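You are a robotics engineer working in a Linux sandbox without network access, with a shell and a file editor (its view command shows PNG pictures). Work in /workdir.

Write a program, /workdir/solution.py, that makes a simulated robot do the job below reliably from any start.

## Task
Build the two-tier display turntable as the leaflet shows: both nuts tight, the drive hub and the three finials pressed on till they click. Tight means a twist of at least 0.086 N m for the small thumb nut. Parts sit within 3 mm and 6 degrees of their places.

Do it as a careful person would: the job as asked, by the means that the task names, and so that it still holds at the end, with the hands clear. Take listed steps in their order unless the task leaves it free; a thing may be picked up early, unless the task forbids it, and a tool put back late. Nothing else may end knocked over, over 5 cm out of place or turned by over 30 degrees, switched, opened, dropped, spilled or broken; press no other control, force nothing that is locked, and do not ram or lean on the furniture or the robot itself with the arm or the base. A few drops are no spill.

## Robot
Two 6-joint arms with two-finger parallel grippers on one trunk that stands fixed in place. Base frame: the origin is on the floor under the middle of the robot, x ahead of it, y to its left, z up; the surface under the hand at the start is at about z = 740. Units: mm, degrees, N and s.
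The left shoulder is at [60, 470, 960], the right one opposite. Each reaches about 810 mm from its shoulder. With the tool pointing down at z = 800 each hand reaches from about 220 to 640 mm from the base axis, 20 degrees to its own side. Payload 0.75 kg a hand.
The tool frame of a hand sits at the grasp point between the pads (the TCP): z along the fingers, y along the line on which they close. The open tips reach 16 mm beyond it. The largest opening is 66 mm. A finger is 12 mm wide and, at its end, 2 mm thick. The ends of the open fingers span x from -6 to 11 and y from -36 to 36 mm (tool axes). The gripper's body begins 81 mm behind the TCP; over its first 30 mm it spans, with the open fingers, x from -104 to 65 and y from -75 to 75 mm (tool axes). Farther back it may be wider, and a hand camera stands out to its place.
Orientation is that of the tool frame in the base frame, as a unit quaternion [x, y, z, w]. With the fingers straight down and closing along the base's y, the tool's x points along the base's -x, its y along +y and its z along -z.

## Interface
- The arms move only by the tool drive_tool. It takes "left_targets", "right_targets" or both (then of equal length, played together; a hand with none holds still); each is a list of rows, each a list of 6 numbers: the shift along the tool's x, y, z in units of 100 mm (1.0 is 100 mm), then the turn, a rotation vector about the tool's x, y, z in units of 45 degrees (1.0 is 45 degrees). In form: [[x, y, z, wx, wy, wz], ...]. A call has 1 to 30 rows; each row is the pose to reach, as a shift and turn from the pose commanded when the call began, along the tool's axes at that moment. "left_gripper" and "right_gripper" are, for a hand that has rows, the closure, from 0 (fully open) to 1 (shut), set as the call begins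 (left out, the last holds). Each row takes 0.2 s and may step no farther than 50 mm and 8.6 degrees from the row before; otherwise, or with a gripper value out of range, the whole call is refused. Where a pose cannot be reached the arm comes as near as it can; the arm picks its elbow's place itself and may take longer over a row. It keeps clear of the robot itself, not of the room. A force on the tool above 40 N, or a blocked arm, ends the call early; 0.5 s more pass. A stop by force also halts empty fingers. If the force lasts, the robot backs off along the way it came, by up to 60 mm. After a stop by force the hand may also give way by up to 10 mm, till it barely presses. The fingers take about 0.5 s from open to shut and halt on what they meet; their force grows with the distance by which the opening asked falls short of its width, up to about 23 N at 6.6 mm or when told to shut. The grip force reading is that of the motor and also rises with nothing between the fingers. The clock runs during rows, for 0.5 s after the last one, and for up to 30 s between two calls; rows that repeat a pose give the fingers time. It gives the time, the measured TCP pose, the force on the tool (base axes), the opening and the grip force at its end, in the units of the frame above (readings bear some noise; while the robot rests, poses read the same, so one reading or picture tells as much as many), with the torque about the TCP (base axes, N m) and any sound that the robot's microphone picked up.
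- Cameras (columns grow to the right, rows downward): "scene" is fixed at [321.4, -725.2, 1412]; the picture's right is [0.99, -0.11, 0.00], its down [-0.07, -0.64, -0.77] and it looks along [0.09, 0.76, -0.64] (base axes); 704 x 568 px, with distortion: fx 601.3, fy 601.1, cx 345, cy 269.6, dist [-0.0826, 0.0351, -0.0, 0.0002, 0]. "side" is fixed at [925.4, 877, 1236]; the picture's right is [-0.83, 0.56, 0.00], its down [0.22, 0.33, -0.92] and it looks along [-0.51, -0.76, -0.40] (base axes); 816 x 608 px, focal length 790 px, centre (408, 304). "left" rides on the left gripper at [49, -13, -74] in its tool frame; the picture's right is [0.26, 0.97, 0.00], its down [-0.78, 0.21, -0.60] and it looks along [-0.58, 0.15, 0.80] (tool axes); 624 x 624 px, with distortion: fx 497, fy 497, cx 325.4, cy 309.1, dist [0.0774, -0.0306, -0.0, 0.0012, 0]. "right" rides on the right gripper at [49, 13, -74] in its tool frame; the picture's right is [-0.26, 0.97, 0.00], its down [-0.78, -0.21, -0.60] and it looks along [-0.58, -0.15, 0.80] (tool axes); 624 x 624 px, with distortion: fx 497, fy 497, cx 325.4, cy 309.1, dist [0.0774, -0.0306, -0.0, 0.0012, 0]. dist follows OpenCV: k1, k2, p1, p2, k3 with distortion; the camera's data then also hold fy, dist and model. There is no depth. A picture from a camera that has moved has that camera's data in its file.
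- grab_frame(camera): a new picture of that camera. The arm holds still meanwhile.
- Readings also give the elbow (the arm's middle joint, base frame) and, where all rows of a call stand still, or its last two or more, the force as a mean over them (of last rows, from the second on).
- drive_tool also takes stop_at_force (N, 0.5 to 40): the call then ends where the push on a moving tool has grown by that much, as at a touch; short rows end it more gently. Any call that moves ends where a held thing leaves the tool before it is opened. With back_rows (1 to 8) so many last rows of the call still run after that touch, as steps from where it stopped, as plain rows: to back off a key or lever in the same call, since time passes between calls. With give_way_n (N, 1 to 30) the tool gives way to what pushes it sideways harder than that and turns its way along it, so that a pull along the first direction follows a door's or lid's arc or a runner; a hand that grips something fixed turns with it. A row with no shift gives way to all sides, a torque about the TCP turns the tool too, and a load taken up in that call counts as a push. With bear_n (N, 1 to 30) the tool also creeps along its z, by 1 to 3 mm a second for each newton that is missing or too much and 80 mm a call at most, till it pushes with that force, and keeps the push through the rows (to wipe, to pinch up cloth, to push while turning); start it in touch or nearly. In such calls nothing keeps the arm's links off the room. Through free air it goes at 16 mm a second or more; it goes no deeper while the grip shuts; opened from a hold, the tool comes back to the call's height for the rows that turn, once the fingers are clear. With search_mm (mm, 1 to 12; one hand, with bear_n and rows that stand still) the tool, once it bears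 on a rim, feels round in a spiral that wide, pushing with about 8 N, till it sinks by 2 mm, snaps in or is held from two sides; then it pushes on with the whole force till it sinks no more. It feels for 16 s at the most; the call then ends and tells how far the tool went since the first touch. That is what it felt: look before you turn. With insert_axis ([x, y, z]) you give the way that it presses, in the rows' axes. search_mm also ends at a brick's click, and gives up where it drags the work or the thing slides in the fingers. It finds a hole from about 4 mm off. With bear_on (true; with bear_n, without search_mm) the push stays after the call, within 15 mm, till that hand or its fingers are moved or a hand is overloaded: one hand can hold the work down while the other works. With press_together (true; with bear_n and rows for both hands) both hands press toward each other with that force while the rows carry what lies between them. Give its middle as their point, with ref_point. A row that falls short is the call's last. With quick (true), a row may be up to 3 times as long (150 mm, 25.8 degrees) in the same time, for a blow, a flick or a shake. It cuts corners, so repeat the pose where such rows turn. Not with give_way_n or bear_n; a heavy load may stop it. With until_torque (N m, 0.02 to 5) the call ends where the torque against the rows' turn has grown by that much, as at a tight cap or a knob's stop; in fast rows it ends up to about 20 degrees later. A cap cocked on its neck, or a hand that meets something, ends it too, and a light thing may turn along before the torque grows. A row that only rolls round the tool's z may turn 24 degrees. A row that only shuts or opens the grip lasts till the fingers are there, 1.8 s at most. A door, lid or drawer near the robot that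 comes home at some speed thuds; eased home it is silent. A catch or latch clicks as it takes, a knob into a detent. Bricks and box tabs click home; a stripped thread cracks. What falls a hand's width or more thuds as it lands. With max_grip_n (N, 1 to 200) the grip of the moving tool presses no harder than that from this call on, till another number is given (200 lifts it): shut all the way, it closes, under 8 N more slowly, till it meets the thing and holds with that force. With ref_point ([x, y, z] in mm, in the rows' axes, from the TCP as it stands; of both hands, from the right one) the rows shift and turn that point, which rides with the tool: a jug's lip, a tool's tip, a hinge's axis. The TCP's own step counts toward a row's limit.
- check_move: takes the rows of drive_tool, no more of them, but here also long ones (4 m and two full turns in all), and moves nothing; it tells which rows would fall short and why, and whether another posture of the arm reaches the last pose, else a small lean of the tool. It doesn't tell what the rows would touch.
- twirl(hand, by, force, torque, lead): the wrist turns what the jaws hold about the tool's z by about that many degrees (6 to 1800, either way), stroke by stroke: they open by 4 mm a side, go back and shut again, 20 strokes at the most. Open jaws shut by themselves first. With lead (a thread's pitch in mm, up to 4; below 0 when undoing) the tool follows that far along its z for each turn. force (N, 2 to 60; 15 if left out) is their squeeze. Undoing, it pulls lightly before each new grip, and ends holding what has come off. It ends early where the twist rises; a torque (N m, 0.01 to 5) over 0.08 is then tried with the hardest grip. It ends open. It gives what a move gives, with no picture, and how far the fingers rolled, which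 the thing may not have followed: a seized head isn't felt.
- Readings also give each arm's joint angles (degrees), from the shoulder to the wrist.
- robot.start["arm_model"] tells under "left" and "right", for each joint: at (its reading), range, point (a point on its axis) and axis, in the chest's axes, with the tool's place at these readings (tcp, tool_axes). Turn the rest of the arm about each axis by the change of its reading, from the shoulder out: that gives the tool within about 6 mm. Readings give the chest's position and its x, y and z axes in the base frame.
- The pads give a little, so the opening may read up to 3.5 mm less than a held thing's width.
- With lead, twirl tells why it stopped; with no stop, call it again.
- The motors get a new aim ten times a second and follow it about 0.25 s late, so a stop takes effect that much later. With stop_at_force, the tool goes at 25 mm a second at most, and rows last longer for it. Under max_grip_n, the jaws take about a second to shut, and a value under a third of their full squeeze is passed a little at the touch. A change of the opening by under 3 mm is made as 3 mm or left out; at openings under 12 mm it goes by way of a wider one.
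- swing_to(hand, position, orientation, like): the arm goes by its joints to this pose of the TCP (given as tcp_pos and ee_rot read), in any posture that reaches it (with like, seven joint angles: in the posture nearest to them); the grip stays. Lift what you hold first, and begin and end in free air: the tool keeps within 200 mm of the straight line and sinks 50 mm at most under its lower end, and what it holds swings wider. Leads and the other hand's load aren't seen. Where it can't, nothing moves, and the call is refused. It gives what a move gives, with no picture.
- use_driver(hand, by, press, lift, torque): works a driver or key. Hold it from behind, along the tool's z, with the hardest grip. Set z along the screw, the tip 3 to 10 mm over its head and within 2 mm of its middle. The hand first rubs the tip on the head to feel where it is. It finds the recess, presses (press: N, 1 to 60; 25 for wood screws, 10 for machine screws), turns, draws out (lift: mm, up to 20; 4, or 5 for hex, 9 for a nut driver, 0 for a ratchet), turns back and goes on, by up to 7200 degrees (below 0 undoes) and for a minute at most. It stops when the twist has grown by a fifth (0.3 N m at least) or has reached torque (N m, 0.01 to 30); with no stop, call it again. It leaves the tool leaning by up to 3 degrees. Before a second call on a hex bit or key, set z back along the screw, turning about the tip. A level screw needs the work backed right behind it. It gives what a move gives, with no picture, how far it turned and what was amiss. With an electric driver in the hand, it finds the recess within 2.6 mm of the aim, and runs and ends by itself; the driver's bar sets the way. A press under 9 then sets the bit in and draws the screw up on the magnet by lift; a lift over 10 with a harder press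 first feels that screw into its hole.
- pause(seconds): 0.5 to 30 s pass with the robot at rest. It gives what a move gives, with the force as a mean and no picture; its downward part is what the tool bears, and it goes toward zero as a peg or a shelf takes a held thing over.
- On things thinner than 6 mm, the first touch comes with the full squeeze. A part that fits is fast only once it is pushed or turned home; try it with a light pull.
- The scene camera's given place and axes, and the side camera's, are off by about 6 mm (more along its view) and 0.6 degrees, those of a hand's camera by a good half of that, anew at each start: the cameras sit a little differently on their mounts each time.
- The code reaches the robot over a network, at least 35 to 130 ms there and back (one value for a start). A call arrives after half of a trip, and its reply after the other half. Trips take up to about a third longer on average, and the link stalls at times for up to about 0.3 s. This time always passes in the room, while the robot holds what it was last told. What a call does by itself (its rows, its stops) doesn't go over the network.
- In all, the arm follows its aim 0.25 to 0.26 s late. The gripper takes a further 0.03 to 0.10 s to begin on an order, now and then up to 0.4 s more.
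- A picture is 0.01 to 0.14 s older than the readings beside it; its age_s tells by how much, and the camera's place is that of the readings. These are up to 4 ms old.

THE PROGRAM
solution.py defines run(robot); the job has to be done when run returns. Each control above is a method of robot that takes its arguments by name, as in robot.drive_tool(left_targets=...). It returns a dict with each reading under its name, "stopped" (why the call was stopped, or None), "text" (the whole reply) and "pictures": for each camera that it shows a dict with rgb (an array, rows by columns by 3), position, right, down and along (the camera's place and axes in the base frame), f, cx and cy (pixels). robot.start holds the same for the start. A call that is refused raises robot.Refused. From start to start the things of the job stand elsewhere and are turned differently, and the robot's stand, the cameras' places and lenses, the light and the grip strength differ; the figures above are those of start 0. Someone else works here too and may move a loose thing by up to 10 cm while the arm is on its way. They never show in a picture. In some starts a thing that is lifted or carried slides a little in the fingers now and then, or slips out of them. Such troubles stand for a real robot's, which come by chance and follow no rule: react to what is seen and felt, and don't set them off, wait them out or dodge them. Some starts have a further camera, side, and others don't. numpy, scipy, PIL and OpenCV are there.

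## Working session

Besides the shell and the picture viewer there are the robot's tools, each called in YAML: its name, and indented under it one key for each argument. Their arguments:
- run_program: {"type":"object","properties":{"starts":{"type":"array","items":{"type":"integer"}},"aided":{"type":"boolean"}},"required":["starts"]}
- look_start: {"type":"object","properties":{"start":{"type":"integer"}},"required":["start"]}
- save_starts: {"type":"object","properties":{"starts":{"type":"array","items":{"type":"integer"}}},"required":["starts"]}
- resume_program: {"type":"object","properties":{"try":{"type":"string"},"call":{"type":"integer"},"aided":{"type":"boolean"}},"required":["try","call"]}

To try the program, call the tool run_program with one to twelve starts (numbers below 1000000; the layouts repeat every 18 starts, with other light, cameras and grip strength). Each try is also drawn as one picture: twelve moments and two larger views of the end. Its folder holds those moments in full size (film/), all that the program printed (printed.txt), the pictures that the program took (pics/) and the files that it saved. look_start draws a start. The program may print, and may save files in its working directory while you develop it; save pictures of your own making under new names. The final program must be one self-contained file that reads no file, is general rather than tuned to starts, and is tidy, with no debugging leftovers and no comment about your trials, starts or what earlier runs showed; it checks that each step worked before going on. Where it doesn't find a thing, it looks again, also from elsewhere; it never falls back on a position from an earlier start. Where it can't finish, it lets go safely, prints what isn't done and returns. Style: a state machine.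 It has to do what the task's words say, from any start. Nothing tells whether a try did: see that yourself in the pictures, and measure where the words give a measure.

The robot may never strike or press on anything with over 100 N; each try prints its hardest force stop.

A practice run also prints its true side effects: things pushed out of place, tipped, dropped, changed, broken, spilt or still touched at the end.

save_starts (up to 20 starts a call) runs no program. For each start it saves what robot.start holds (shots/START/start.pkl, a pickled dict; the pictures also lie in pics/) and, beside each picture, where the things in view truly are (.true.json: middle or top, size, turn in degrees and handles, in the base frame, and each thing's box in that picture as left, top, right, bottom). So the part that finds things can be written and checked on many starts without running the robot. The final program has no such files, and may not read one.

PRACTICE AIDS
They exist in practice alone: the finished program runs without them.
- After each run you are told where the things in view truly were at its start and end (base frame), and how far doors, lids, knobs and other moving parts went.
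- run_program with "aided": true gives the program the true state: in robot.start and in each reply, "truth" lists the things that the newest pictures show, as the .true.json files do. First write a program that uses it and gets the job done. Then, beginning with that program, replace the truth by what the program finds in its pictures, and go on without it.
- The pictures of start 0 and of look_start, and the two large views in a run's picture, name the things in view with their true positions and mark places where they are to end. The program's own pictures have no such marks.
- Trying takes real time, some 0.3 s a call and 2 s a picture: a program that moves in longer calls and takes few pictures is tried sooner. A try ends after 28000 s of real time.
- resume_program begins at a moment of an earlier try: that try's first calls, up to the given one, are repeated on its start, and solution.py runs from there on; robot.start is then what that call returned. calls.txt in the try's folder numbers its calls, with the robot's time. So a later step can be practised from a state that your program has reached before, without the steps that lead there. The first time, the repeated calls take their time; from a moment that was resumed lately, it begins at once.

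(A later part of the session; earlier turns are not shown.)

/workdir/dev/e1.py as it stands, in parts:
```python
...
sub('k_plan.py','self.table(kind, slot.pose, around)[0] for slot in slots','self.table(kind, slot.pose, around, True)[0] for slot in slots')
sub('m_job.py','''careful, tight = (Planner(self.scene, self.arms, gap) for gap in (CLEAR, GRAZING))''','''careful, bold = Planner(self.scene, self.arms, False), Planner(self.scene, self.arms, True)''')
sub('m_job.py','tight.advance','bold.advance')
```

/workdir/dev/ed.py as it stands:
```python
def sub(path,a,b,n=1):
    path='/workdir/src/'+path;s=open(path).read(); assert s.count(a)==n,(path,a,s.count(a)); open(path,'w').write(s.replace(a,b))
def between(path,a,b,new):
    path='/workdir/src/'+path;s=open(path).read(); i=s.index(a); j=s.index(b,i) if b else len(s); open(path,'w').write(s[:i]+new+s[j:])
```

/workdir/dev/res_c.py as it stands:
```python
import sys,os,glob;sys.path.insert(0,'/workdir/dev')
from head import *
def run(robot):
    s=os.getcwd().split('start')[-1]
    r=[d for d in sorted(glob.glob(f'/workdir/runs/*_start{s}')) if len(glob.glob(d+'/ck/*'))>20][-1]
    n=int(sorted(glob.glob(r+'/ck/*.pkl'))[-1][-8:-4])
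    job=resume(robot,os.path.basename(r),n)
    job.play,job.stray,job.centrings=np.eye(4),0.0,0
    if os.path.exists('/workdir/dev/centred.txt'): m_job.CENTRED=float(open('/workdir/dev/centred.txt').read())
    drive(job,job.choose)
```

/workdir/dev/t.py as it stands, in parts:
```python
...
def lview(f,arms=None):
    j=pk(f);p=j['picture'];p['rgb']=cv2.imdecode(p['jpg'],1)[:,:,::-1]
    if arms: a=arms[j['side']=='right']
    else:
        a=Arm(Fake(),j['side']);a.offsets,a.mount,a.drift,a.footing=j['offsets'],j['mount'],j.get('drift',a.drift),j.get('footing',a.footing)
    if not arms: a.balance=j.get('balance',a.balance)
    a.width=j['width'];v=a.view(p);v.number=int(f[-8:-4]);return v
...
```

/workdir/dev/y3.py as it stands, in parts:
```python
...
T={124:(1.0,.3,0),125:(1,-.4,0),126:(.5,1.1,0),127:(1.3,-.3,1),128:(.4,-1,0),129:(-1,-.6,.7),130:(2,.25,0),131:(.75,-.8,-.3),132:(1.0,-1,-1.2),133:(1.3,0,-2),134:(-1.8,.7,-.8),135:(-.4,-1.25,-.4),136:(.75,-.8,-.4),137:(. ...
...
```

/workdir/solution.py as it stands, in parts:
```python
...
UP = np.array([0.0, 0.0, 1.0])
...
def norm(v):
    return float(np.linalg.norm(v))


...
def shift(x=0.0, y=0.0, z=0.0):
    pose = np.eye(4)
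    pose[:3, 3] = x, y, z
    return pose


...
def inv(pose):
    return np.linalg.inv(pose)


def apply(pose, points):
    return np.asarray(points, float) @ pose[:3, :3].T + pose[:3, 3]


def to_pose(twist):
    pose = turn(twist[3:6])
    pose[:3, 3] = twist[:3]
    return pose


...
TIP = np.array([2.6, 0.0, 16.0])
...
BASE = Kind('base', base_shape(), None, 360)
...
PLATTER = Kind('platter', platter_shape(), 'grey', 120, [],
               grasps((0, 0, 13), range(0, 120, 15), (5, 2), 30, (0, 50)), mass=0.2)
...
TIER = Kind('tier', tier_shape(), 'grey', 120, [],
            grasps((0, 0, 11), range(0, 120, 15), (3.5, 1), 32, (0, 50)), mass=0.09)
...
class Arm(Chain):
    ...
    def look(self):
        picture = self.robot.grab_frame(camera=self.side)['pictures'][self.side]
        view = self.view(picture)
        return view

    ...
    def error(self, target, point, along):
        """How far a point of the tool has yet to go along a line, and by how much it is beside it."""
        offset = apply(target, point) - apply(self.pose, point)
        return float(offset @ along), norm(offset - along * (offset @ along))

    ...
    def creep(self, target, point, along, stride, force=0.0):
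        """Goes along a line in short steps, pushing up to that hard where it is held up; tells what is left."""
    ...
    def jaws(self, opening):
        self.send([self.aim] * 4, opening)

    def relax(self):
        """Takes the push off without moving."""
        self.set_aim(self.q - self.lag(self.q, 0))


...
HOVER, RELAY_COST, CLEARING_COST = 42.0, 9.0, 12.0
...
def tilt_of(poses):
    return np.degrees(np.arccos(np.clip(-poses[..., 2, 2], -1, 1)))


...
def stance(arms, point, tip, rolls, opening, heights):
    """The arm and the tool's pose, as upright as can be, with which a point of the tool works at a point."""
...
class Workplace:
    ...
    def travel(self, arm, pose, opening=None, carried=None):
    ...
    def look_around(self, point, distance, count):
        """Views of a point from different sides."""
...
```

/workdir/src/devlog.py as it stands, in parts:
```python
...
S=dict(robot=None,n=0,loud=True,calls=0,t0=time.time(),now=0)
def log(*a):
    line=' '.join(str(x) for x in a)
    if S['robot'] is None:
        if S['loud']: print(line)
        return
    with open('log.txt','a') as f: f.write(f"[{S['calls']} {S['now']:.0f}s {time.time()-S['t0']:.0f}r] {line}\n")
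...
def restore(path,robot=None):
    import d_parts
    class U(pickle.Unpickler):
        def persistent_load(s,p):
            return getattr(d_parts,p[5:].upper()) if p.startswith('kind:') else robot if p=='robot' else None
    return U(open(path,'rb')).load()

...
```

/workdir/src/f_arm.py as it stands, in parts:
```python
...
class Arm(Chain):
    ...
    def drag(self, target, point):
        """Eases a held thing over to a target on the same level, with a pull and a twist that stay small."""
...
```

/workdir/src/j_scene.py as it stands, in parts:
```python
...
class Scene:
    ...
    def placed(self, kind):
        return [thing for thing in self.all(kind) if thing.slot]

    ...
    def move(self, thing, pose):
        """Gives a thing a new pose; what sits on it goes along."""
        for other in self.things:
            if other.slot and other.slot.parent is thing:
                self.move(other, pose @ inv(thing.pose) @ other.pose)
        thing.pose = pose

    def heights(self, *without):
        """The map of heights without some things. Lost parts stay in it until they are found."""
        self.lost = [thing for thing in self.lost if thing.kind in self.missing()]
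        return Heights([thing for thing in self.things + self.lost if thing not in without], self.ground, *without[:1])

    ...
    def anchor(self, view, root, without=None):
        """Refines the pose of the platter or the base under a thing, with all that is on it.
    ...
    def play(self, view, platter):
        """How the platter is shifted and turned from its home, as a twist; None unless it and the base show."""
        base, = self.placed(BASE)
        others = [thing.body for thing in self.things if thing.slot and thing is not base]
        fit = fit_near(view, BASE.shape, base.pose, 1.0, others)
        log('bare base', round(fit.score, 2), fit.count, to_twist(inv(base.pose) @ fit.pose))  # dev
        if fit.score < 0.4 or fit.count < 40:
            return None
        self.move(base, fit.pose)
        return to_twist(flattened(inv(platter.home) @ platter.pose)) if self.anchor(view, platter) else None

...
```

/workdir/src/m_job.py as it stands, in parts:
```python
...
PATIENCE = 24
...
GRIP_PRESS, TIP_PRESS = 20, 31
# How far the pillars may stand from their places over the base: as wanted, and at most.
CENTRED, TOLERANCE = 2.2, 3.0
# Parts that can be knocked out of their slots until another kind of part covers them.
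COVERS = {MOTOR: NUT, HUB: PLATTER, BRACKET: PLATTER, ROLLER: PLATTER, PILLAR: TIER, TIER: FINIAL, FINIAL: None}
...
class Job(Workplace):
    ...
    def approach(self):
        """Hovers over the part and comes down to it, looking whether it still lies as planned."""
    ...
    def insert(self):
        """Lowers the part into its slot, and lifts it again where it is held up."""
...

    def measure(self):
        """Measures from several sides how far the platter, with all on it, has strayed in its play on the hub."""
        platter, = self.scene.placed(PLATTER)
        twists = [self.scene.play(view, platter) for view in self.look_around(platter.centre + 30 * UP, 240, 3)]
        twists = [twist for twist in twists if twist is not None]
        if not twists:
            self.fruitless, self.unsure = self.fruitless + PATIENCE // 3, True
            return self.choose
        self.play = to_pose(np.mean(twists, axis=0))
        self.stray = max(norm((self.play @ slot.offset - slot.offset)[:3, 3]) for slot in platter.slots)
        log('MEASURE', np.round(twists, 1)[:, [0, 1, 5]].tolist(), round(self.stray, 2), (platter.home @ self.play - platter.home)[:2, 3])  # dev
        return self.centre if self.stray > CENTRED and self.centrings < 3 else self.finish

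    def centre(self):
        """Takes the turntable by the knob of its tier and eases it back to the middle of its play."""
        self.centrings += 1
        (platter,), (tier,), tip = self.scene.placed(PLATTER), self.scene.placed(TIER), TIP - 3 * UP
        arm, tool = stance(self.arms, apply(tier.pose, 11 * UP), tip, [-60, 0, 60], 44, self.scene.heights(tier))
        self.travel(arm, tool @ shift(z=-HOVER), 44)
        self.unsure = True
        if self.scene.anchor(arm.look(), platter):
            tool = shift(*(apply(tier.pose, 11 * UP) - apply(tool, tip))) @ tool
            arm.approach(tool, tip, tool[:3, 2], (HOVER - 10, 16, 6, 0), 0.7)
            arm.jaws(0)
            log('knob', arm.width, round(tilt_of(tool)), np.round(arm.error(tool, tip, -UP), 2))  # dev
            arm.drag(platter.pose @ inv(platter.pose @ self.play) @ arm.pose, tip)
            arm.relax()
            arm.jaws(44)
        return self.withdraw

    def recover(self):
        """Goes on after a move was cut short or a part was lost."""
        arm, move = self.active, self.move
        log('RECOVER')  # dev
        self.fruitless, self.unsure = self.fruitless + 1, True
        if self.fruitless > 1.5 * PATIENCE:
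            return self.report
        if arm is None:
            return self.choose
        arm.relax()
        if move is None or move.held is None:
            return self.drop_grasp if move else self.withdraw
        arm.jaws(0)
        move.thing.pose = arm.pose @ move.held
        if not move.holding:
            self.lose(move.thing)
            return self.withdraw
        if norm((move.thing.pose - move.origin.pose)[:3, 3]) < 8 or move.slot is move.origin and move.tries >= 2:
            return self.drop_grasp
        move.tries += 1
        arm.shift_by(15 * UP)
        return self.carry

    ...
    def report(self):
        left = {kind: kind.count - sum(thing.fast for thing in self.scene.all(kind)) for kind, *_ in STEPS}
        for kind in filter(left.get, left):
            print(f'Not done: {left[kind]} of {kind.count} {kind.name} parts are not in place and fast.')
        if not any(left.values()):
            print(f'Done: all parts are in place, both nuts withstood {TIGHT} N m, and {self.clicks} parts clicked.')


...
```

View /tmp/a.png

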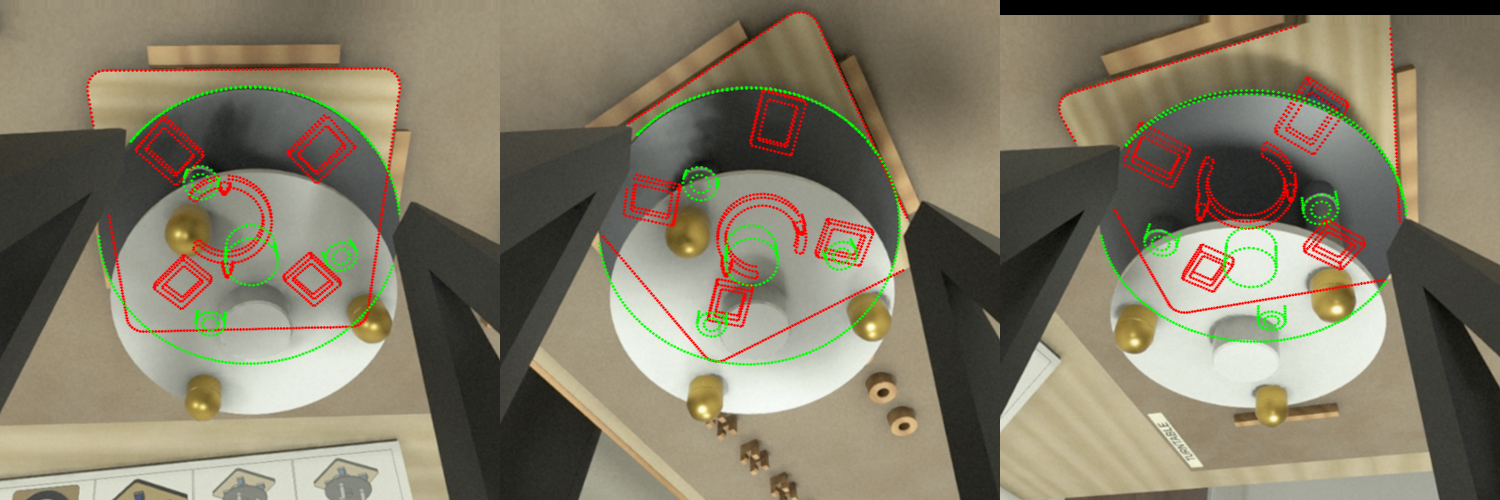

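```bash
cd /workdir && export OMP_NUM_THREADS=1 && cat > /tmp/e.py <<'E'
import sys;sys.path.insert(0,'/workdir/dev')
from ed import *
between('m_job.py','''    def measure(self):''','''    def recover(self):''','''    def measure(self):
        """Measures from several sides how far the platter, with all on it, has strayed in its play on the hub."""
        platter = self.scene.placed(PLATTER)[0]
        twists = [self.scene.play(view, platter) for view in self.look_around(platter.centre + 30 * UP, 240, 3)]
        twists = [twist for twist in twists if twist is not None]
        if not twists:
            self.fruitless, self.unsure = self.fruitless + PATIENCE // 3, True
            return self.choose
        self.play = to_pose(np.median(twists, axis=0))
        self.stray = max(norm((self.play @ slot.offset - slot.offset)[:3, 3]) for slot in platter.slots)
        log('MEASURE', np.round(twists, 1)[:, [0, 1, 5]].tolist(), round(self.stray, 2), (platter.home @ self.play - platter.home)[:2, 3])  # dev
        print(f'Measured from the base, the pillars stand up to {self.stray:.1f} mm from their places.')
        return self.centre if self.stray > CENTRED and self.centrings < 3 else self.finish

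    def centre(self):
        """Takes the turntable by the knob of its tier and eases it back to the middle of its play."""
        platter, tier = self.scene.placed(PLATTER) + self.scene.placed(TIER)
        self.centrings, self.unsure = self.centrings + 1, True
        arm, tool = stance(self.arms, apply(tier.pose, KNOB), TIP, [-60, 0, 60], 44, self.scene.heights(tier))
        self.travel(arm, tool @ shift(z=-HOVER), 44)
        if self.scene.anchor(arm.look(), platter):
            tool = shift(*(apply(tier.pose, KNOB) - apply(tool, TIP))) @ tool
            arm.approach(tool, TIP, tool[:3, 2], (HOVER - 10, 16), 0.7)
            arm.creep(tool, TIP, tool[:3, 2], 5)
            arm.jaws(0)
            log('knob', arm.width, round(tilt_of(tool)), np.round(arm.error(tool, TIP, -UP), 2))  # dev
            arm.drag(platter.pose @ inv(platter.pose @ self.play) @ arm.pose, TIP)
            arm.relax()
            arm.jaws(44)
        return self.withdraw

''')
sub('m_job.py','''# How far the pillars may stand from their places over the base: as wanted, and at most.
CENTRED, TOLERANCE = 2.2, 3.0
''','''# How far the pillars may stand from their places, as wanted and at most, and where the tier is held to mend that.
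CENTRED, TOLERANCE, KNOB = 2.2, 3.0, 9 * UP
''')
sub('m_job.py','''        if move is None or move.held is None:
            return self.drop_grasp if move else self.withdraw
''','''        if move is None:
            arm.jaws(arm.width + 10)
            return self.withdraw
        if move.held is None:
            return self.drop_grasp
''')
sub('m_job.py','''        if not any(left.values()):
''','''        if self.stray > TOLERANCE:
            print('Not done: the platter is not centred.')
        elif not any(left.values()):
''')
sub('j_scene.py','''        base, = self.placed(BASE)
''','''        base = self.placed(BASE)[0]
''')
E
python /tmp/e.py; cat > dev/y5.py <<'E'
from t import *
devlog.S['loud']=False
exec([l for l in open('dev/y3.py') if l.startswith('T=')][0])
for d in sorted(glob.glob('runs/06[23]*')):
    sc=devlog.restore(sorted(glob.glob(d+'/ck/*.pkl'))[-1]).scene;p=sc.placed(PLATTER)[0]
    t=sc.play(lview(sorted(glob.glob(d+'/views/*.pkl'))[-1]),p)
    print(d[-3:],t is not None and np.r_[(p.pose-p.home)[:2,3],t[5]].round(1),T[int(d[-3:])])
E
python dev/y5.py; cp dev/res_c.py solution.py
```

```text
124 False (1.0, 0.3, 0)
125 [ 0.8 -0.6  0.2] (1, -0.4, 0)
126 [-0.2  0.9  0.2] (0.5, 1.1, 0)
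127 [ 1.7 -1.   0.6] (1.3, -0.3, 1)
128 False (0.4, -1, 0)
129 False (-1, -0.6, 0.7)
130 [ 2.2 -0.3  0.2] (2, 0.25, 0)
131 [ 0.9 -0.9  0. ] (0.75, -0.8, -0.3)
132 [ 0.8 -0.6 -1. ] (1.0, -1, -1.2)
133 False (1.3, 0, -2)
134 [-1.1  0.9 -0.2] (-1.8, 0.7, -0.8)
135 False (-0.4, -1.25, -0.4)
136 [ 1.6  0.  -0.5] (0.75, -0.8, -0.4)
137 [0.9 0.  0. ] (0.4, 0, 0)
138 [ 0.8 -0.7  0.3] (0.8, -0.8, 0)
139 [ 0.4 -1.2 -1.1] (0.25, -1.5, -1.2)
```

resume_program:
  try: "054_start85"
  call: 1286

```text
start 85: the program ran to its end; ended at 1737 s after 67 calls; force stops 0; side effects: none; picture: runs/066_start85/film.png
truly, at the start (base frame, mm): green gear motor middle [612.0, 81.0, 767.0], turned -90.0 degrees; roller bracket middle [377.0, 301.0, 766.0], turned -170.0 degrees; orange roller middle [415.0, 85.0, 762.0], turned 175.0 degrees; roller bracket middle [648.0, 400.0, 766.0], turned -172.0 degrees; orange roller middle [415.0, 27.0, 762.0], turned 175.0 degrees; roller bracket middle [377.0, 237.0, 766.0], turned -121.0 degrees; orange roller middle [415.0, -31.0, 762.0], turned 175.0 degrees; roller bracket middle [369.0, 379.0, 766.0], turned -21.0 degrees; orange roller middle [415.0, -89.0, 762.0], turned 175.0 degrees; black platter middle [573.0, 604.0, 766.0], turned 127.0 degrees; pillar middle [555.0, 90.0, 788.0], turned -90.0 degrees; pillar middle [555.0, 40.0, 788.0], turned -90.0 degrees; pillar middle [555.0, -10.0, 788.0], turned -90.0 degrees; white upper tier middle [645.0, -70.0, 771.0], turned -90.0 degrees; small thumb nut middle [699.0, 301.0, 755.0], turned 156.0 degrees; small thumb nut middle [558.0, -187.0, 755.0], turned 54.0 degrees
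truly, at the end (base frame, mm): green gear motor middle [541.0, 215.0, 779.0], turned -90.0 degrees; roller bracket middle [493.0, 288.0, 778.0], turned 135.0 degrees; orange roller middle [589.0, 288.0, 791.0], turned -45.0 degrees; roller bracket middle [589.0, 192.0, 778.0], turned -45.0 degrees; orange roller middle [493.0, 288.0, 791.0], turned -136.0 degrees; roller bracket middle [589.0, 288.0, 778.0], turned -135.0 degrees; roller bracket middle [492.0, 192.0, 778.0], turned -135.0 degrees; black platter middle [541.0, 240.0, 813.0], turned 119.0 degrees; pillar middle [495.0, 215.0, 848.0], turned 36.0 degrees; pillar middle [542.0, 292.0, 848.0], turned -60.0 degrees; pillar middle [585.0, 213.0, 848.0], turned -61.0 degrees; white upper tier middle [541.0, 240.0, 883.0], turned -1.0 degrees; finial middle [585.0, 213.0, 888.0], turned 73.0 degrees; finial middle [542.0, 292.0, 888.0], turned -134.0 degrees; finial middle [495.0, 215.0, 888.0], turned -124.0 degrees; model lighthouse middle [640.0, -510.0, 866.0], turned -90.0 degrees
Measured from the base, the pillars stand up to 3.7 mm from their places.
Measured from the base, the pillars stand up to 2.3 mm from their places.
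Measured from the base, the pillars stand up to 1.8 mm from their places.
Done: all parts are in place, both nuts withstood 0.092 N m, and 4 parts clicked.
```

```bash
cd /workdir; cp bak/solution_062.py solution.py; cut -c1-150 runs/066_start85/log.txt | sed -e 's/ [0-9]*s [0-9]*r\]/]/' -e 's/  */ /g' | grep -v "anchor\|yaw" | cut -c1-110 | head -60
```

```text
[1288] bare base 0.96 87 [ 0.45 -0.54 0. -0.01 -0. -0.12]
[1290] bare base 0.89 149 [-0.29 0.03 0.04 0.03 0.02 -0.05]
[1292] bare base 0.97 108 [ 0.02 -0.17 -0.16 0.09 0.03 -0.06]
[1292] MEASURE [[1.6, -1.3, -2.6], [1.6, -0.9, -2.1], [1.1, -0.3, -2.8]] 3.74 [ 0.96 -1.59]
[1296] step 32.0 [32.55 0.44]
[1297] step 16 [15.32 0.37]
[1299] creep 0.0 [9.13 1.03]
[1301] creep 0 [3.62 0.91]
[1302] creep 0 [0.16 0.91]
[1303] knob 30.8 0 [-0.15 0.87]
[1303] drag [-1.02 1.57 0. ] 2.63 [0. 0. 0.] [2.1, -0.2, 4.0] [0.07, 0.21, -0.02] -0.01
[1305] drag [-0.05 0.8 -0. ] 2.19 [-0.3 0.5 0. ] [17.4, -9.9, 0.8] [0.06, 0.34, 0.04] 0.4
[1306] drag [-0.01 -0.45 -0. ] 1.58 [-0.3 0.7 0. ] [-16.6, 6.9, -3.6] [-0.2, -0.25, 0.0] 0.22
[1307] drag [-1.04 -0.13 -0. ] 1.19 [-0.3 0.6 0. ] [-8.0, 3.5, -1.8] [0.06, 0.21, -0.03] 0.68
[1308] drag [-0.73 0.13 -0. ] 0.69 [-0.6 0.5 0. ] [17.0, -8.7, 0.3] [-0.03, 0.03, -0.07] 0.51
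[1309] drag [-0.57 -0.14 -0. ] 0.46 [-0.9 0.6 0. ] [5.7, -2.7, -2.0] [-0.2, -0.21, -0.07] 0.38
[1310] drag [ 0.31 0.02 -0. ] 0.28 [-1. 0.5 0. ] [-8.9, 4.8, -0.8] [0.13, -0.19, -0.1] 0.44
[1317] gauge finial 0.77 44 [ 0.12 -0. -0.03] [ 0.08 0.02 -0. ]
[1317] gauge finial 0.66 43 [0.18 0.19 0.26] [-0.86 -0.2 0. ]
[1317] gauge finial 0.63 50 [ 0.32 -0.71 1.52] [-1.32 0.34 0. ]
[1319] bare base 0.95 111 [ 0.11 -0.58 0.13 -0. 0.03 -0.03]
[1321] bare base 0.96 95 [ 0.03 0.05 -0.24 0.06 0.03 0.02]
[1324] bare base 0.83 146 [ 0.14 -0.43 -0.25 0.06 0.09 -0.04]
[1324] MEASURE [[0.9, 0.1, -2.4], [0.6, -0.0, -1.9], [0.5, 0.5, -1.6]] 2.29 [ 0.53 -0.18]
[1327] step 32.0 [31.1 0.69]
[1329] step 16 [15.97 0.43]
[1330] creep 0.0 [11. 0.44]
[1331] creep 0 [6.34 0.53]
[1332] creep 0 [1.85 0.59]
[1334] creep 0 [-0.87 0.6 ]
[1335] knob 30.8 0 [-0.97 0.2 ]
[1335] drag [-0.54 0.18 0. ] 1.92 [0. 0. 0.] [16.6, -8.0, 0.3] [0.09, 0.36, 0.06] -0.0
[1336] drag [-0.28 -0.05 -0. ] 1.52 [-0.2 0.1 0. ] [18.0, -8.5, 1.5] [0.04, 0.42, -0.03] 0.07
[1337] drag [ 0.05 -0.28 -0. ] 1.0 [-0.2 0. 0. ] [-16.4, 8.6, 0.1] [-0.14, -0.23, -0.02] 0.24
[1338] drag [-0.1 0.63 -0. ] 0.53 [-0.2 -0. 0. ] [18.3, -8.5, 1.4] [0.1, 0.46, -0.01] 0.1
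[1339] drag [-0.07 -0.03 -0. ] 0.23 [-0.3 0.1 0. ] [8.1, -4.8, 0.5] [0.05, -0.22, -0.05] 0.09
[1345] gauge finial 0.79 44 [ 0.17 -0.02 0.1 ] [ 0.11 0.05 -0. ]
[1345] gauge finial 0.73 43 [0.15 0.11 0. ] [-0.51 -0.07 0. ]
[1345] gauge finial 0.7 48 [ 0.36 -0.51 0.22] [-0.81 -0.01 0. ]
[1347] bare base 0.96 111 [ 0.08 0.33 -0.12 -0. -0. -0.08]
[1349] bare base 0.97 94 [-0.02 -0.14 0.12 -0.01 -0.01 -0.03]
[1352] bare base 0.84 145 [-0.02 -0.16 0.13 0.02 0.09 -0.01]
[1352] MEASURE [[0.6, 0.2, -1.6], [0.4, -0.0, -1.7], [0.3, 0.5, -1.2]] 1.83 [ 0.4 -0.01]
```

```bash
cd /workdir && cat dev/y5.py && grep -n "def play" -A75 src/j_scene.py
```

```text
from t import *
devlog.S['loud']=False
exec([l for l in open('dev/y3.py') if l.startswith('T=')][0])
for d in sorted(glob.glob('runs/06[23]*')):
    sc=devlog.restore(sorted(glob.glob(d+'/ck/*.pkl'))[-1]).scene;p=sc.placed(PLATTER)[0]
    t=sc.play(lview(sorted(glob.glob(d+'/views/*.pkl'))[-1]),p)
    print(d[-3:],t is not None and np.r_[(p.pose-p.home)[:2,3],t[5]].round(1),T[int(d[-3:])])
239:    def play(self, view, platter):
240-        """How the platter is shifted and turned from its home, as a twist; None unless it and the base show."""
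241-        base = self.placed(BASE)[0]
242-        others = [thing.body for thing in self.things if thing.slot and thing is not base]
243-        fit = fit_near(view, BASE.shape, base.pose, 1.0, others)
244-        log('bare base', round(fit.score, 2), fit.count, to_twist(inv(base.pose) @ fit.pose))  # dev
245-        if fit.score < 0.4 or fit.count < 40:
246-            return None
247-        self.move(base, fit.pose)
248-        return to_twist(flattened(inv(platter.home) @ platter.pose)) if self.anchor(view, platter) else None
249-
250-    def gauge(self, view, thing, slot):
251-        """Measures a part that should stand in a slot, or straight above it; tells whether it shows there."""
252-        kind, others = thing.kind, self.around(view, thing.centre, thing.kind.shape.radius + 8, [thing])
253-        seat = kind.nearest(slot.pose, thing.pose)
254-        if kind in (HUB, PLATTER, TIER):
255-            seat = seat @ rz(heading((inv(seat) @ thing.pose)[:, 0]))
256-        small = view.shrunk((2.2 if kind in (PLATTER, TIER) else 3.5) / view.scale_at(thing.centre))
257-        heights = {0, *(max(round((thing.pose - seat)[2, 3] + change), 0) for change in (-2, 0, 2))}
258-        fits = [small.fit(kind.shape, start, doubt(start, [0.5, 0.5, 8, 1.5, 1.5, 3]), (3, 2, 1.3), others)
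259-                for start in [shift(z=z) @ seat for z in heights] + [seat @ PILLAR_UPENDED] * (kind is PILLAR)]
260-        if kind is PILLAR: log('  ends', [round(fit.score, 2) for fit in fits])  # dev
261-        fit = max(fits, key=lambda fit: fit.score + 0.02 * fit.pose[:3, 2] @ seat[:3, 2])
262-        score = fit.score * overlap(view, kind, fit.pose, others)**0.7
263-        show(view, [(kind.shape, fit.pose)] + others, f'gauge {kind.name} {score:.2f}')  # dev
264-        log('gauge', kind.name, round(score, 2), fit.count, (fit.pose - seat)[:3, 3], to_twist(inv(kind.nearest(slot.pose, fit.pose)) @ fit.pose)[3:])  # dev
265-        if score > kind.faint:
266-            thing.pose = fit.pose
267-        return score > kind.faint
268-
269-    def seat(self, thing, slot):
270-        """Takes a part as placed if it sits in a slot; tells whether it does."""
271-        kind = thing.kind
272-        offset = inv(slot.pose) @ kind.nearest(thing.pose, slot.pose)
273-        aside, height = norm((thing.pose - slot.pose)[:2, 3]), (slot.pose @ offset - slot.pose)[2, 3]
274-        lean = angle_between(offset[:3, 2], UP)
275-        turned = kind not in (HUB, PLATTER) and abs(heading(offset[:, 0])) > 5
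276-        if aside > 2.5 or height > slot.leeway or lean > 1 + 80 / kind.shape.radius or turned:
277-            return False
278-        thing.slot, thing.fast = slot, thing.fast or kind not in STANDS_PROUD
279-        thing.pose = shift(z=0 if thing.fast else max(height, 0)) @ slot.pose @ flattened(offset)
280-        return True
281-
282-    def verify(self, view, thing):
283-        """Whether a view shows a part sitting in its slot."""
284-        before = thing.pose
285-        if self.gauge(view, thing, thing.slot) and self.seat(thing, thing.slot):
286-            return True
287-        thing.pose = before
288-        return False
289-
290-    def taken(self, kind, pose, without=None):
291-        """Whether a known part already stands there."""
292-        centre = apply(pose, kind.shape.centre)
293-        return any(thing.kind in PARTS and thing.kind.shape.clearance(apply(inv(thing.pose), [centre]))[0] < 3
294-                   for thing in self.things if thing is not without)
```

```bash
cd /workdir && cat src/m_job.py
```

```text
from l_work import *  # dev

# ---------------------------------------------------------------------------
# The job, as a state machine
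# ---------------------------------------------------------------------------

PATIENCE = 24
# Torques on a nut in N m, and the strokes of one grip that tighten it, as an angle and the torque that ends them.
SNUG, TIGHT, FIRM = 0.055, 0.092, 0.145
TIGHTEN = [(28, TIGHT), (28, FIRM), (28, FIRM)]
NUT_GRIP, PITCH = np.array([0.8, 0.0, 13.5]), 0.7
# For pressing a part: the height of a point on its axis, how far from that the finger tips stay, and their opening.
PRESSES = {HUB: (14.64, 0.0, 0), FINIAL: (10.0, 8.45, 6)}
GRIP_PRESS, TIP_PRESS = 20, 31
# How far the pillars may stand from their places, as wanted and at most, and where the tier is held to mend that.
CENTRED, TOLERANCE, KNOB = 2.2, 3.0, 9 * UP
# Parts that can be knocked out of their slots until another kind of part covers them.
COVERS = {MOTOR: NUT, HUB: PLATTER, BRACKET: PLATTER, ROLLER: PLATTER, PILLAR: TIER, TIER: FINIAL, FINIAL: None}


def press_way(slot):
    """Which way to press. On a finial it leans toward the middle of the tier, so that the platter does not tip."""
    inward = unit((slot.parent.pose - slot.pose)[:3, 3] * [1, 1, 0])
    return 0.1 * (slot.kind is FINIAL) * inward - UP


class Job(Workplace):
    """Each state is a method that returns the next state, or None at the end."""

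    def __init__(self, robot):
        super().__init__(robot)
        self.views, self.doubted, self.move, self.thing, self.hint = [], [], None, None, None
        self.progress, self.fruitless, self.searched, self.unsure = 0, 0, False, False
        self.play, self.stray, self.centrings = np.eye(4), 0.0, 0

    @property
    def clicks(self):
        """How many parts were heard to click home, less those heard to pop loose."""
        return sum(arm.clicks for arm in self.arms)

    def survey(self):
        """Looks over the table, and finds where each camera sits from the fingers."""
        for arm in self.arms:
            self.park(arm)
        for arm in self.arms:
            views = list(self.sweep_table(arm, shift(*polar(4 * self.fruitless, 25 * self.fruitless))))
            arm.listed_mount = median_pose([view.listed_mount for view in views])
            arm.mount = arm.finger_mount = fit_fingers(arm, views)
            self.views += [arm.register(view) for view in views]
        return self.calibrate

    def calibrate(self):
        """Finds the errors of the arms from views of the base and the upper tier."""
        found = [find_large(self.views, kind) for kind in (BASE, TIER)]
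        if not all(found):
            return self.choose
        base, tier = landmarks = [Thing(kind, fit.pose) for kind, (_, fit) in zip((BASE, TIER), found)]
        for arm in self.arms[::-1]:
            self.views += self.circle_landmarks(arm, landmarks)
        for reach in (90, 12):
            sightings = sight_landmarks(self.views, landmarks, reach)
            for arm in self.arms:
                arm.balance = mat_balance([sighting for sighting in sightings if sighting[0].arm is arm])
            adjust(self.arms, landmarks, sightings)
            base.pose = base.pose @ quarter_turn(sightings)
            for view in self.views:
                view.arm.register(view)
        base.slot = Slot(BASE, None, base.pose, 0)
        self.scene.things, self.scene.ground = [base, tier], Ground(base.pose)
        return self.take_stock

    def take_stock(self):
        self.scene.scan(self.views, self.views, True)
        self.views = []
        return self.choose

    def choose(self):
        """Takes up the first step of the leaflet that is not done."""
        checkpoint(self)  # dev
        progress = sum(bool(thing.slot) + thing.fast for thing in self.scene.things)
        self.fruitless = 0 if progress > self.progress else self.fruitless + 1
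        self.move, self.progress = None, max(progress, self.progress)
        if not self.fruitless:
            self.scene.failures.clear()
        if self.fruitless > PATIENCE:
            return self.finish
        if not self.scene.things:
            self.fruitless += PATIENCE // 3
            return self.survey
        if any([arm.has_heard('pop') for arm in self.arms]):
            print('A pressed part has popped loose, and is pressed again.')
            self.unsure = True
            for thing in self.scene.placed(FINIAL if self.scene.placed(PLATTER) else HUB):
                thing.fast = False
        if self.unsure:
            return self.inspect
        if self.doubted:
            return self.check
        self.thing = next((thing for thing in self.scene.things if thing.vague), None)
        if self.thing:
            return self.examine
        if self.scene.missing() and not self.searched:
            return self.search
        for kind, *_ in STEPS:
            if kind in self.skip: continue  # dev
            self.thing = next((thing for thing in self.scene.placed(kind) if not thing.fast), None)
            if self.thing:
                return self.screw if kind is NUT else self.press
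            slots, loose = self.scene.open_slots(kind), self.scene.loose(kind)
            if slots and not loose:
                self.fruitless += PATIENCE // 2
                return self.search
            if slots:
                careful, bold = Planner(self.scene, self.arms, False), Planner(self.scene, self.arms, True)
                self.move = careful.look_ahead(kind) or careful.advance(loose, slots) or bold.advance(loose, slots)
                if self.move is None:
                    log('NO PLAN', kind.name)  # dev
                    self.fruitless += PATIENCE // 4
                    self.thing = loose[self.fruitless % len(loose)]
                    return self.examine
                return self.preview if kind in (HUB, PLATTER, TIER) and self.move.slot.final else self.approach
        return self.measure
    skip = ()  # dev

    def lose(self, thing):
        """Takes a part as missing, to be looked for near where it last was."""
        log('LOSE', thing.kind.name, thing.centre.round())  # dev
        self.scene.forget(thing)
        self.doubted = [other for other in self.doubted if other in self.scene.things]
        self.hint, self.searched = thing.centre, False
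        self.unsure |= thing.slot is not None

    def search(self):
        """Looks for the missing parts."""
        for series in self.search_rounds(self.hint):
            views = []
            for view in series:
                views.append(view)
                self.scene.scan([view], views, False)
                if not self.scene.missing():
                    break
            if self.scene.missing() and views:
                self.scene.scan(views, views, True)
            if not self.scene.missing():
                break
        self.hint, self.searched = None, True
        return self.choose

    def examine(self):
        """Looks closely, from several sides, at a part that lies oddly, showed faintly, or could not be taken."""
        thing, self.thing.vague = self.thing, False
        views = list(self.views_of(thing, False))
        if thing.kind in (PLATTER, TIER):
            seen = any([self.scene.relocate(view, thing) for view in views])
        else:
            seen = self.scene.study(views, thing)
        if not seen:
            self.scene.phantoms.append(thing.centre)
            self.lose(thing)
        return self.choose

    def preview(self):
        """Looks at a slot from where the hand will be, as the part in the hand will hide it."""
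        move, parent = self.move, self.move.slot.parent
        goal = best_goal(move.arm, move, inv(move.grasp.pose), self.scene.heights(move.thing))
        if goal is not None:
            self.travel(move.arm, shift(z=move.slot.entry + 20) @ goal @ move.grasp.pose, FULL_OPENING)
            view = move.arm.look()
            self.scene.anchor(view, parent)
            if parent.kind is not PLATTER:
                self.scene.verify(view, parent)
        return self.approach

    def approach(self):
        """Hovers over the part and comes down to it, looking whether it still lies as planned."""
        move, arm, thing = self.move, self.move.arm, self.move.thing
        opening = widest_opening(self.scene.heights(thing), move.tool, move.grasp.width)
        self.travel(arm, move.tool @ shift(z=-HOVER), opening)
        along = move.tool[:3, 2]
        above = min(apply(move.tool, TIP) @ along - (apply(thing.pose, thing.kind.shape.corners) @ along).min() + 5, 24)
        for stops in ((HOVER - 10, above), ()):
            expected = thing.pose
            seen = self.scene.relocate(arm.look(), thing)
            distance, angle = thing.kind.miss(thing.pose, expected)
            if not seen:
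                self.scene.phantoms.append(thing.centre)
                self.scene.failures.append((arm, move.tool))
                self.lose(thing)
            if not seen or distance > 5 or angle > 8:
                arm.step(move.tool @ shift(z=-HOVER))
                return self.choose
            move.tool, move.origin.offset = thing.pose @ inv(expected) @ move.tool, thing.pose
            if stops or distance > 1.2:
                arm.approach(move.tool, TIP, along, stops or (above,), 1.2)
        return self.grip

    def grip(self):
        """Shuts the fingers on the part and draws it out of where it lies."""
        move, arm, thing = self.move, self.move.arm, self.move.thing
        along = move.tool[:3, 2]
        if all(arm.creep(move.tool, TIP, along, 8) > 2.5 for _ in range(2)):
            return self.drop_grasp
        log('grip at', np.round(arm.error(move.tool, TIP, along), 2))  # dev
        arm.jaws(0)
        log('gripped', arm.width, move.grasp.width)  # dev
        move.held = shift(y=-apply(inv(arm.pose) @ move.tool, TIP)[1]) @ inv(arm.pose) @ thing.pose
        if not move.holding:
            return self.drop_grasp
        arm.payload = thing.kind.mass
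        if thing.kind in SEATS and arm.creep(shift(z=14) @ arm.pose, move.point, UP, 3.5, 7.5) > 4:
            return self.drop_grasp
        arm.shift_by(25 * UP)
        return self.carry

    def drop_grasp(self):
        """Gives up a grasp that does not work, leaving the part where it lies."""
        log('DROP GRASP')  # dev
        self.scene.failures.append((self.move.arm, self.move.tool))
        self.move.thing.vague = True
        return self.withdraw

    def withdraw(self):
        """Opens the fingers and draws them back."""
        arm, move = self.active, self.move
        arm.payload = 0.0
        if move:
            move.held = None
            arm.relax()
            arm.jaws(widest_opening(self.scene.heights(move.thing), arm.pose, move.grasp.width))
        arm.shift_by(-arm.pose[:3, 2] * HOVER)
        return self.choose

    def carry(self):
        """Takes the held part to above its slot, or back where it came from if it won't go there."""
        move, arm, thing = self.move, self.move.arm, self.move.thing
        heights = self.scene.heights(thing)
        move.goal = best_goal(arm, move, move.held, heights) if move.tries < 4 else None
        if move.goal is None and move.slot is not move.origin:
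            log('PUT BACK', move.tries)  # dev
            move.slot, move.tries = move.origin, 0
            self.scene.failures.append((arm, move.tool))
            return self.carry
        if move.goal is None:
            thing.pose = shift(*(move.slot.pose - arm.pose @ move.held)[:2, 3]) @ arm.pose @ move.held
            move.goal = shift(z=self.scene.floor - thing.bottom) @ thing.pose
            move.slot.offset = move.goal
        self.travel(arm, shift(z=move.slot.entry + 16) @ move.target, carried=move)
        return self.aim

    def aim(self):
        """Looks at the held part and its slot, and lines them up."""
        move, arm, thing = self.move, self.move.arm, self.move.thing
        for stops in ((11, 5), (2,)):
            view, expected = arm.look(), move.held
            fit = fit_held(view, thing.kind, view.tool @ expected)
            if not move.holding:
                return self.recover
            if fit.score > 0.3:
                move.held = inv(view.tool) @ thing.kind.nearest(fit.pose, view.tool @ expected)
            log('held', round(fit.score, 2), to_twist(move.held @ inv(expected)))  # dev
            thing.pose = view.tool @ move.held
            adrift = self.scene.anchor(view, move.slot.parent, thing) is False
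            if adrift and move.slot.final and not self.scene.failures:
                move.tries, self.unsure = 4, True
                return self.carry
            move.goal = thing.kind.nearest(move.slot.pose, move.goal)
            cramped = move.slot.final and arm.room(shift(z=move.slot.entry) @ move.target) < -1
            if cramped or thing.kind.miss(move.held, expected)[1] > 6:
                move.tries += 0.5
                return self.carry
            tolerance = 0.7 if stops == (2,) and move.slot.entry else 2.5
            arm.approach(self.dithered(), move.point, -UP, move.slot.entry + np.array(stops), tolerance)
        return self.insert

    def dithered(self):
        """The target of the move; after the second try, a little to one side of it."""
        tries = self.move.tries
        return shift(*polar(0.9 * (tries >= 2), 100 * self.fruitless + 180 * tries)) @ self.move.target

    def insert(self):
        """Lowers the part into its slot, and lifts it again where it is held up."""
        move, arm, kind = self.move, self.move.arm, self.move.thing.kind
        rest, force = 4.5 * (kind is NUT and move.slot.final) - 0.8, 7.5 if move.slot.final else 2.5
        left = rest + arm.creep(shift(z=rest) @ self.dithered(), move.point, -UP, 3.5, force)
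        log('inserted', np.round(arm.error(move.target, move.point, -UP), 2))  # dev
        entered = left < move.slot.entry - 3
        if entered and kind in PRESSES:
            move.thing.fast = arm.press(move.target, move.point, press_way(move.slot), GRIP_PRESS)
            return self.release
        if left < move.slot.leeway or not move.slot.entry or move.tries >= (2 if entered else 5):
            return self.release
        log('BLOCKED', round(left, 1))  # dev
        show(arm.look(), [(kind.shape, arm.pose @ move.held)], 'blocked')  # dev
        move.tries += 1
        arm.creep(shift(z=move.slot.entry + 2) @ move.target, move.point, UP, 4, 7.5)
        arm.step(shift(z=move.slot.entry + 16) @ move.target)
        return self.aim if move.tries < 4 else self.carry

    def release(self):
        """Lets go of the part."""
        move, thing = self.move, self.move.thing
        thing.pose = move.arm.pose @ move.held
        if move.slot.final:
            thing.slot, thing.pose = move.slot, shift(*(move.slot.pose - thing.pose)[:2, 3]) @ thing.pose
            self.doubted.append(thing)
            self.unsure |= thing.kind in (ROLLER, PILLAR, FINIAL) and not self.scene.open_slots(thing.kind)
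        self.withdraw()
        return self.check if move.slot.final else self.choose

    def check(self):
        """Looks closely whether a part is in its slot. One that stands proud of it counts as loose again."""
        thing, seen = self.doubted[-1], None
        large = thing.kind in (PLATTER, TIER)
        for view in self.views_of(thing, self.move and not large):
            self.scene.anchor(view, thing.slot.parent, thing)
            expected = thing.pose
            if self.scene.gauge(view, thing, thing.slot) or large and self.scene.relocate(view, thing):
                if self.scene.seat(thing, thing.slot):
                    self.doubted.pop()
                    return self.choose
                seen, thing.pose = thing.pose, expected
        log('NOT SEATED', seen is not None)  # dev
        if seen is None or thing.kind in STANDS_PROUD or self.scene.bears(thing):
            self.lose(thing)
        else:
            thing.pose, thing.slot, thing.fast = seen, None, False
            self.doubted = [other for other in self.doubted if other.slot]
        return self.choose

    def inspect(self):
        """Looks over the build from several sides: it may have been pushed, or parts knocked out of it."""
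        scene, self.unsure = self.scene, False
        roots = scene.placed(BASE) + scene.placed(PLATTER)
        unseen = [thing for kind, cover in COVERS.items() if not scene.placed(cover) for thing in scene.placed(kind)]
        for view in self.look_around(np.mean([thing.centre for thing in unseen + roots], axis=0), 230, 3):
            if all([scene.anchor(view, root) for root in roots]):
                unseen = [thing for thing in unseen if not scene.verify(view, thing)]
                if not unseen:
                    break
        self.doubted += [thing for thing in unseen if thing not in self.doubted]
        return self.choose

    def views_of(self, thing, from_here):
        if from_here:
            yield self.active.look()
        yield from self.look_around(thing.centre, 130 + 1.2 * thing.kind.shape.radius, 3)

    def screw(self):
        """Runs a nut down its stud until it is seated and has withstood the twist in three more grips.

        Pads that slip roll off the nut sideways, so the hand grips anew when it has strayed. A hand that has to
        lean climbs off the nut unless it keeps to short strokes in which the pads lie flat on it.
        """
        nut, stalls = self.thing, 0
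        for roll, swing in ((-150, 300), (-25, 70)):
            arm, tool = stance(self.arms, nut.centre, NUT_GRIP, [roll], 24, self.scene.heights(nut))
            if tilt_of(tool) < 11:
                break
        self.travel(arm, tool @ shift(z=-HOVER), 26)
        for grips in range(6000 // swing):
            if grips % 3 == 0:
                view = arm.look()
                if not self.scene.anchor(view, nut.slot.parent, nut):
                    self.unsure = True
                    break
                if not grips:
                    self.scene.verify(view, nut)
            height = max(nut.pose[2, 3] - nut.slot.pose[2, 3], 0)
            nut.pose = shift(z=height) @ nut.slot.pose
            tool = shift(*(nut.centre - apply(tool, NUT_GRIP))) @ tool
            if not grips:
                arm.approach(tool, NUT_GRIP, tool[:3, 2], (HOVER - 10, 14), 1.2)
            arm.settle(tool, NUT_GRIP, 1.0)
            arm.jaws(0)
            if arm.width < 10:
                self.lose(nut)
                break
            start, gripped = arm.q[5], arm.pose
            stalled = [arm.twist(*stroke) for stroke in (TIGHTEN if stalls else [(swing, SNUG)])
                       if arm.error(gripped, NUT_GRIP, UP)[1] < 2]
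            stalls = stalls + 1 if any(stalled) else 0
            nut.pose = shift(z=-PITCH * abs(arm.q[5] - start) / 360) @ nut.pose
            log('stroke', grips, round(height, 2), stalls > 0, stalls, arm.width, round(abs(arm.q[5] - start)), ''.join('-S'[s] for s in stalled), arm.reply[arm.side + '_grip_force'])  # dev
            arm.jaws(24)
            if stalls == 4:
                return self.check_nut
            arm.roll(roll)
        return self.withdraw

    def check_nut(self):
        """Looks whether a nut that withstands the twist is down on the motor's ear."""
        nut, heights = self.thing, []
        self.withdraw()
        for view in self.views_of(nut, True):
            self.scene.anchor(view, nut.slot.parent, nut)
            if self.scene.gauge(view, nut, nut.slot):
                heights.append(nut.pose[2, 3] - nut.slot.pose[2, 3])
            if heights and min(heights) < 1.5:
                nut.pose, nut.fast = nut.slot.pose, True
                break
        return self.choose

    def press(self):
        """Presses a part home with the finger tips.

        One that is down and does not yield is home already if a click was heard that no other part accounts for.
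        """
        thing = self.thing
        height, reach, opening = PRESSES[thing.kind]
        tip, heights = TIP + reach * UP, self.scene.heights(thing)
        arm, tool = stance(self.arms, apply(thing.pose, height * UP), tip, [-90, 90], opening, heights)
        self.travel(arm, shift(z=30) @ tool, opening)
        view = arm.look()
        self.scene.anchor(view, thing.slot.parent, thing)
        if not self.scene.verify(view, thing):
            self.doubted.append(thing)
            return self.choose
        tool = shift(*(apply(thing.pose, height * UP) - apply(tool, tip))) @ tool
        arm.approach(tool, tip, -UP, (20, 9, 3), 0.7)
        arm.creep(shift(z=-1.5) @ tool, tip, -UP, 3)
        down = (thing.pose - thing.slot.pose)[2, 3] < 0.8 and self.fruitless > 0
        spare_click = self.clicks > sum(other.fast for other in self.scene.things if other.kind in PRESSES)
        thing.fast = arm.press(tool, tip, press_way(thing.slot), TIP_PRESS) or down and spare_click
        self.unsure = not thing.fast
        arm.relax()
        arm.shift_by(30 * UP)
        self.doubted.append(thing)
        return self.choose

    def measure(self):
        """Measures from several sides how far the platter, with all on it, has strayed in its play on the hub."""
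        platter = self.scene.placed(PLATTER)[0]
        twists = [self.scene.play(view, platter) for view in self.look_around(platter.centre + 30 * UP, 240, 3)]
        twists = [twist for twist in twists if twist is not None]
        if not twists:
            self.fruitless, self.unsure = self.fruitless + PATIENCE // 3, True
            return self.choose
        self.play = to_pose(np.median(twists, axis=0))
        self.stray = max(norm((self.play @ slot.offset - slot.offset)[:3, 3]) for slot in platter.slots)
        log('MEASURE', np.round(twists, 1)[:, [0, 1, 5]].tolist(), round(self.stray, 2), (platter.home @ self.play - platter.home)[:2, 3])  # dev
        print(f'Measured from the base, the pillars stand up to {self.stray:.1f} mm from their places.')
        return self.centre if self.stray > CENTRED and self.centrings < 3 else self.finish

    def centre(self):
        """Takes the turntable by the knob of its tier and eases it back to the middle of its play."""
        platter, tier = self.scene.placed(PLATTER) + self.scene.placed(TIER)
        self.centrings, self.unsure = self.centrings + 1, True
        arm, tool = stance(self.arms, apply(tier.pose, KNOB), TIP, [-60, 0, 60], 44, self.scene.heights(tier))
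        self.travel(arm, tool @ shift(z=-HOVER), 44)
        if self.scene.anchor(arm.look(), platter):
            tool = shift(*(apply(tier.pose, KNOB) - apply(tool, TIP))) @ tool
            arm.approach(tool, TIP, tool[:3, 2], (HOVER - 10, 16), 0.7)
            arm.creep(tool, TIP, tool[:3, 2], 5)
            arm.jaws(0)
            log('knob', arm.width, round(tilt_of(tool)), np.round(arm.error(tool, TIP, -UP), 2))  # dev
            arm.drag(platter.pose @ inv(platter.pose @ self.play) @ arm.pose, TIP)
            arm.relax()
            arm.jaws(44)
        return self.withdraw

    def recover(self):
        """Goes on after a move was cut short or a part was lost."""
        arm, move = self.active, self.move
        log('RECOVER')  # dev
        self.fruitless, self.unsure = self.fruitless + 1, True
        if self.fruitless > 1.5 * PATIENCE:
            return self.report
        if arm is None:
            return self.choose
        arm.relax()
        if move is None:
            arm.jaws(arm.width + 10)
            return self.withdraw
        if move.held is None:
            return self.drop_grasp
        arm.jaws(0)
        move.thing.pose = arm.pose @ move.held
        if not move.holding:
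            self.lose(move.thing)
            return self.withdraw
        if norm((move.thing.pose - move.origin.pose)[:3, 3]) < 8 or move.slot is move.origin and move.tries >= 2:
            return self.drop_grasp
        move.tries += 1
        arm.shift_by(15 * UP)
        return self.carry

    def finish(self):
        """Takes the hands clear of the work."""
        if self.active:
            self.park(self.active)
        return self.report

    def report(self):
        left = {kind: kind.count - sum(thing.fast for thing in self.scene.all(kind)) for kind, *_ in STEPS}
        for kind in filter(left.get, left):
            print(f'Not done: {left[kind]} of {kind.count} {kind.name} parts are not in place and fast.')
        if self.stray > TOLERANCE:
            print('Not done: the platter is not centred.')
        elif not any(left.values()):
            print(f'Done: all parts are in place, both nuts withstood {TIGHT} N m, and {self.clicks} parts clicked.')


def run(robot):
    job = Job(robot)
    state = job.survey
    while state:
        try:
            state = state()
        except (Stopped, robot.Refused, ValueError, cv2.error) as trouble:
            print(f'{state.__name__} was cut short: {trouble}')
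            state = job.recover
```

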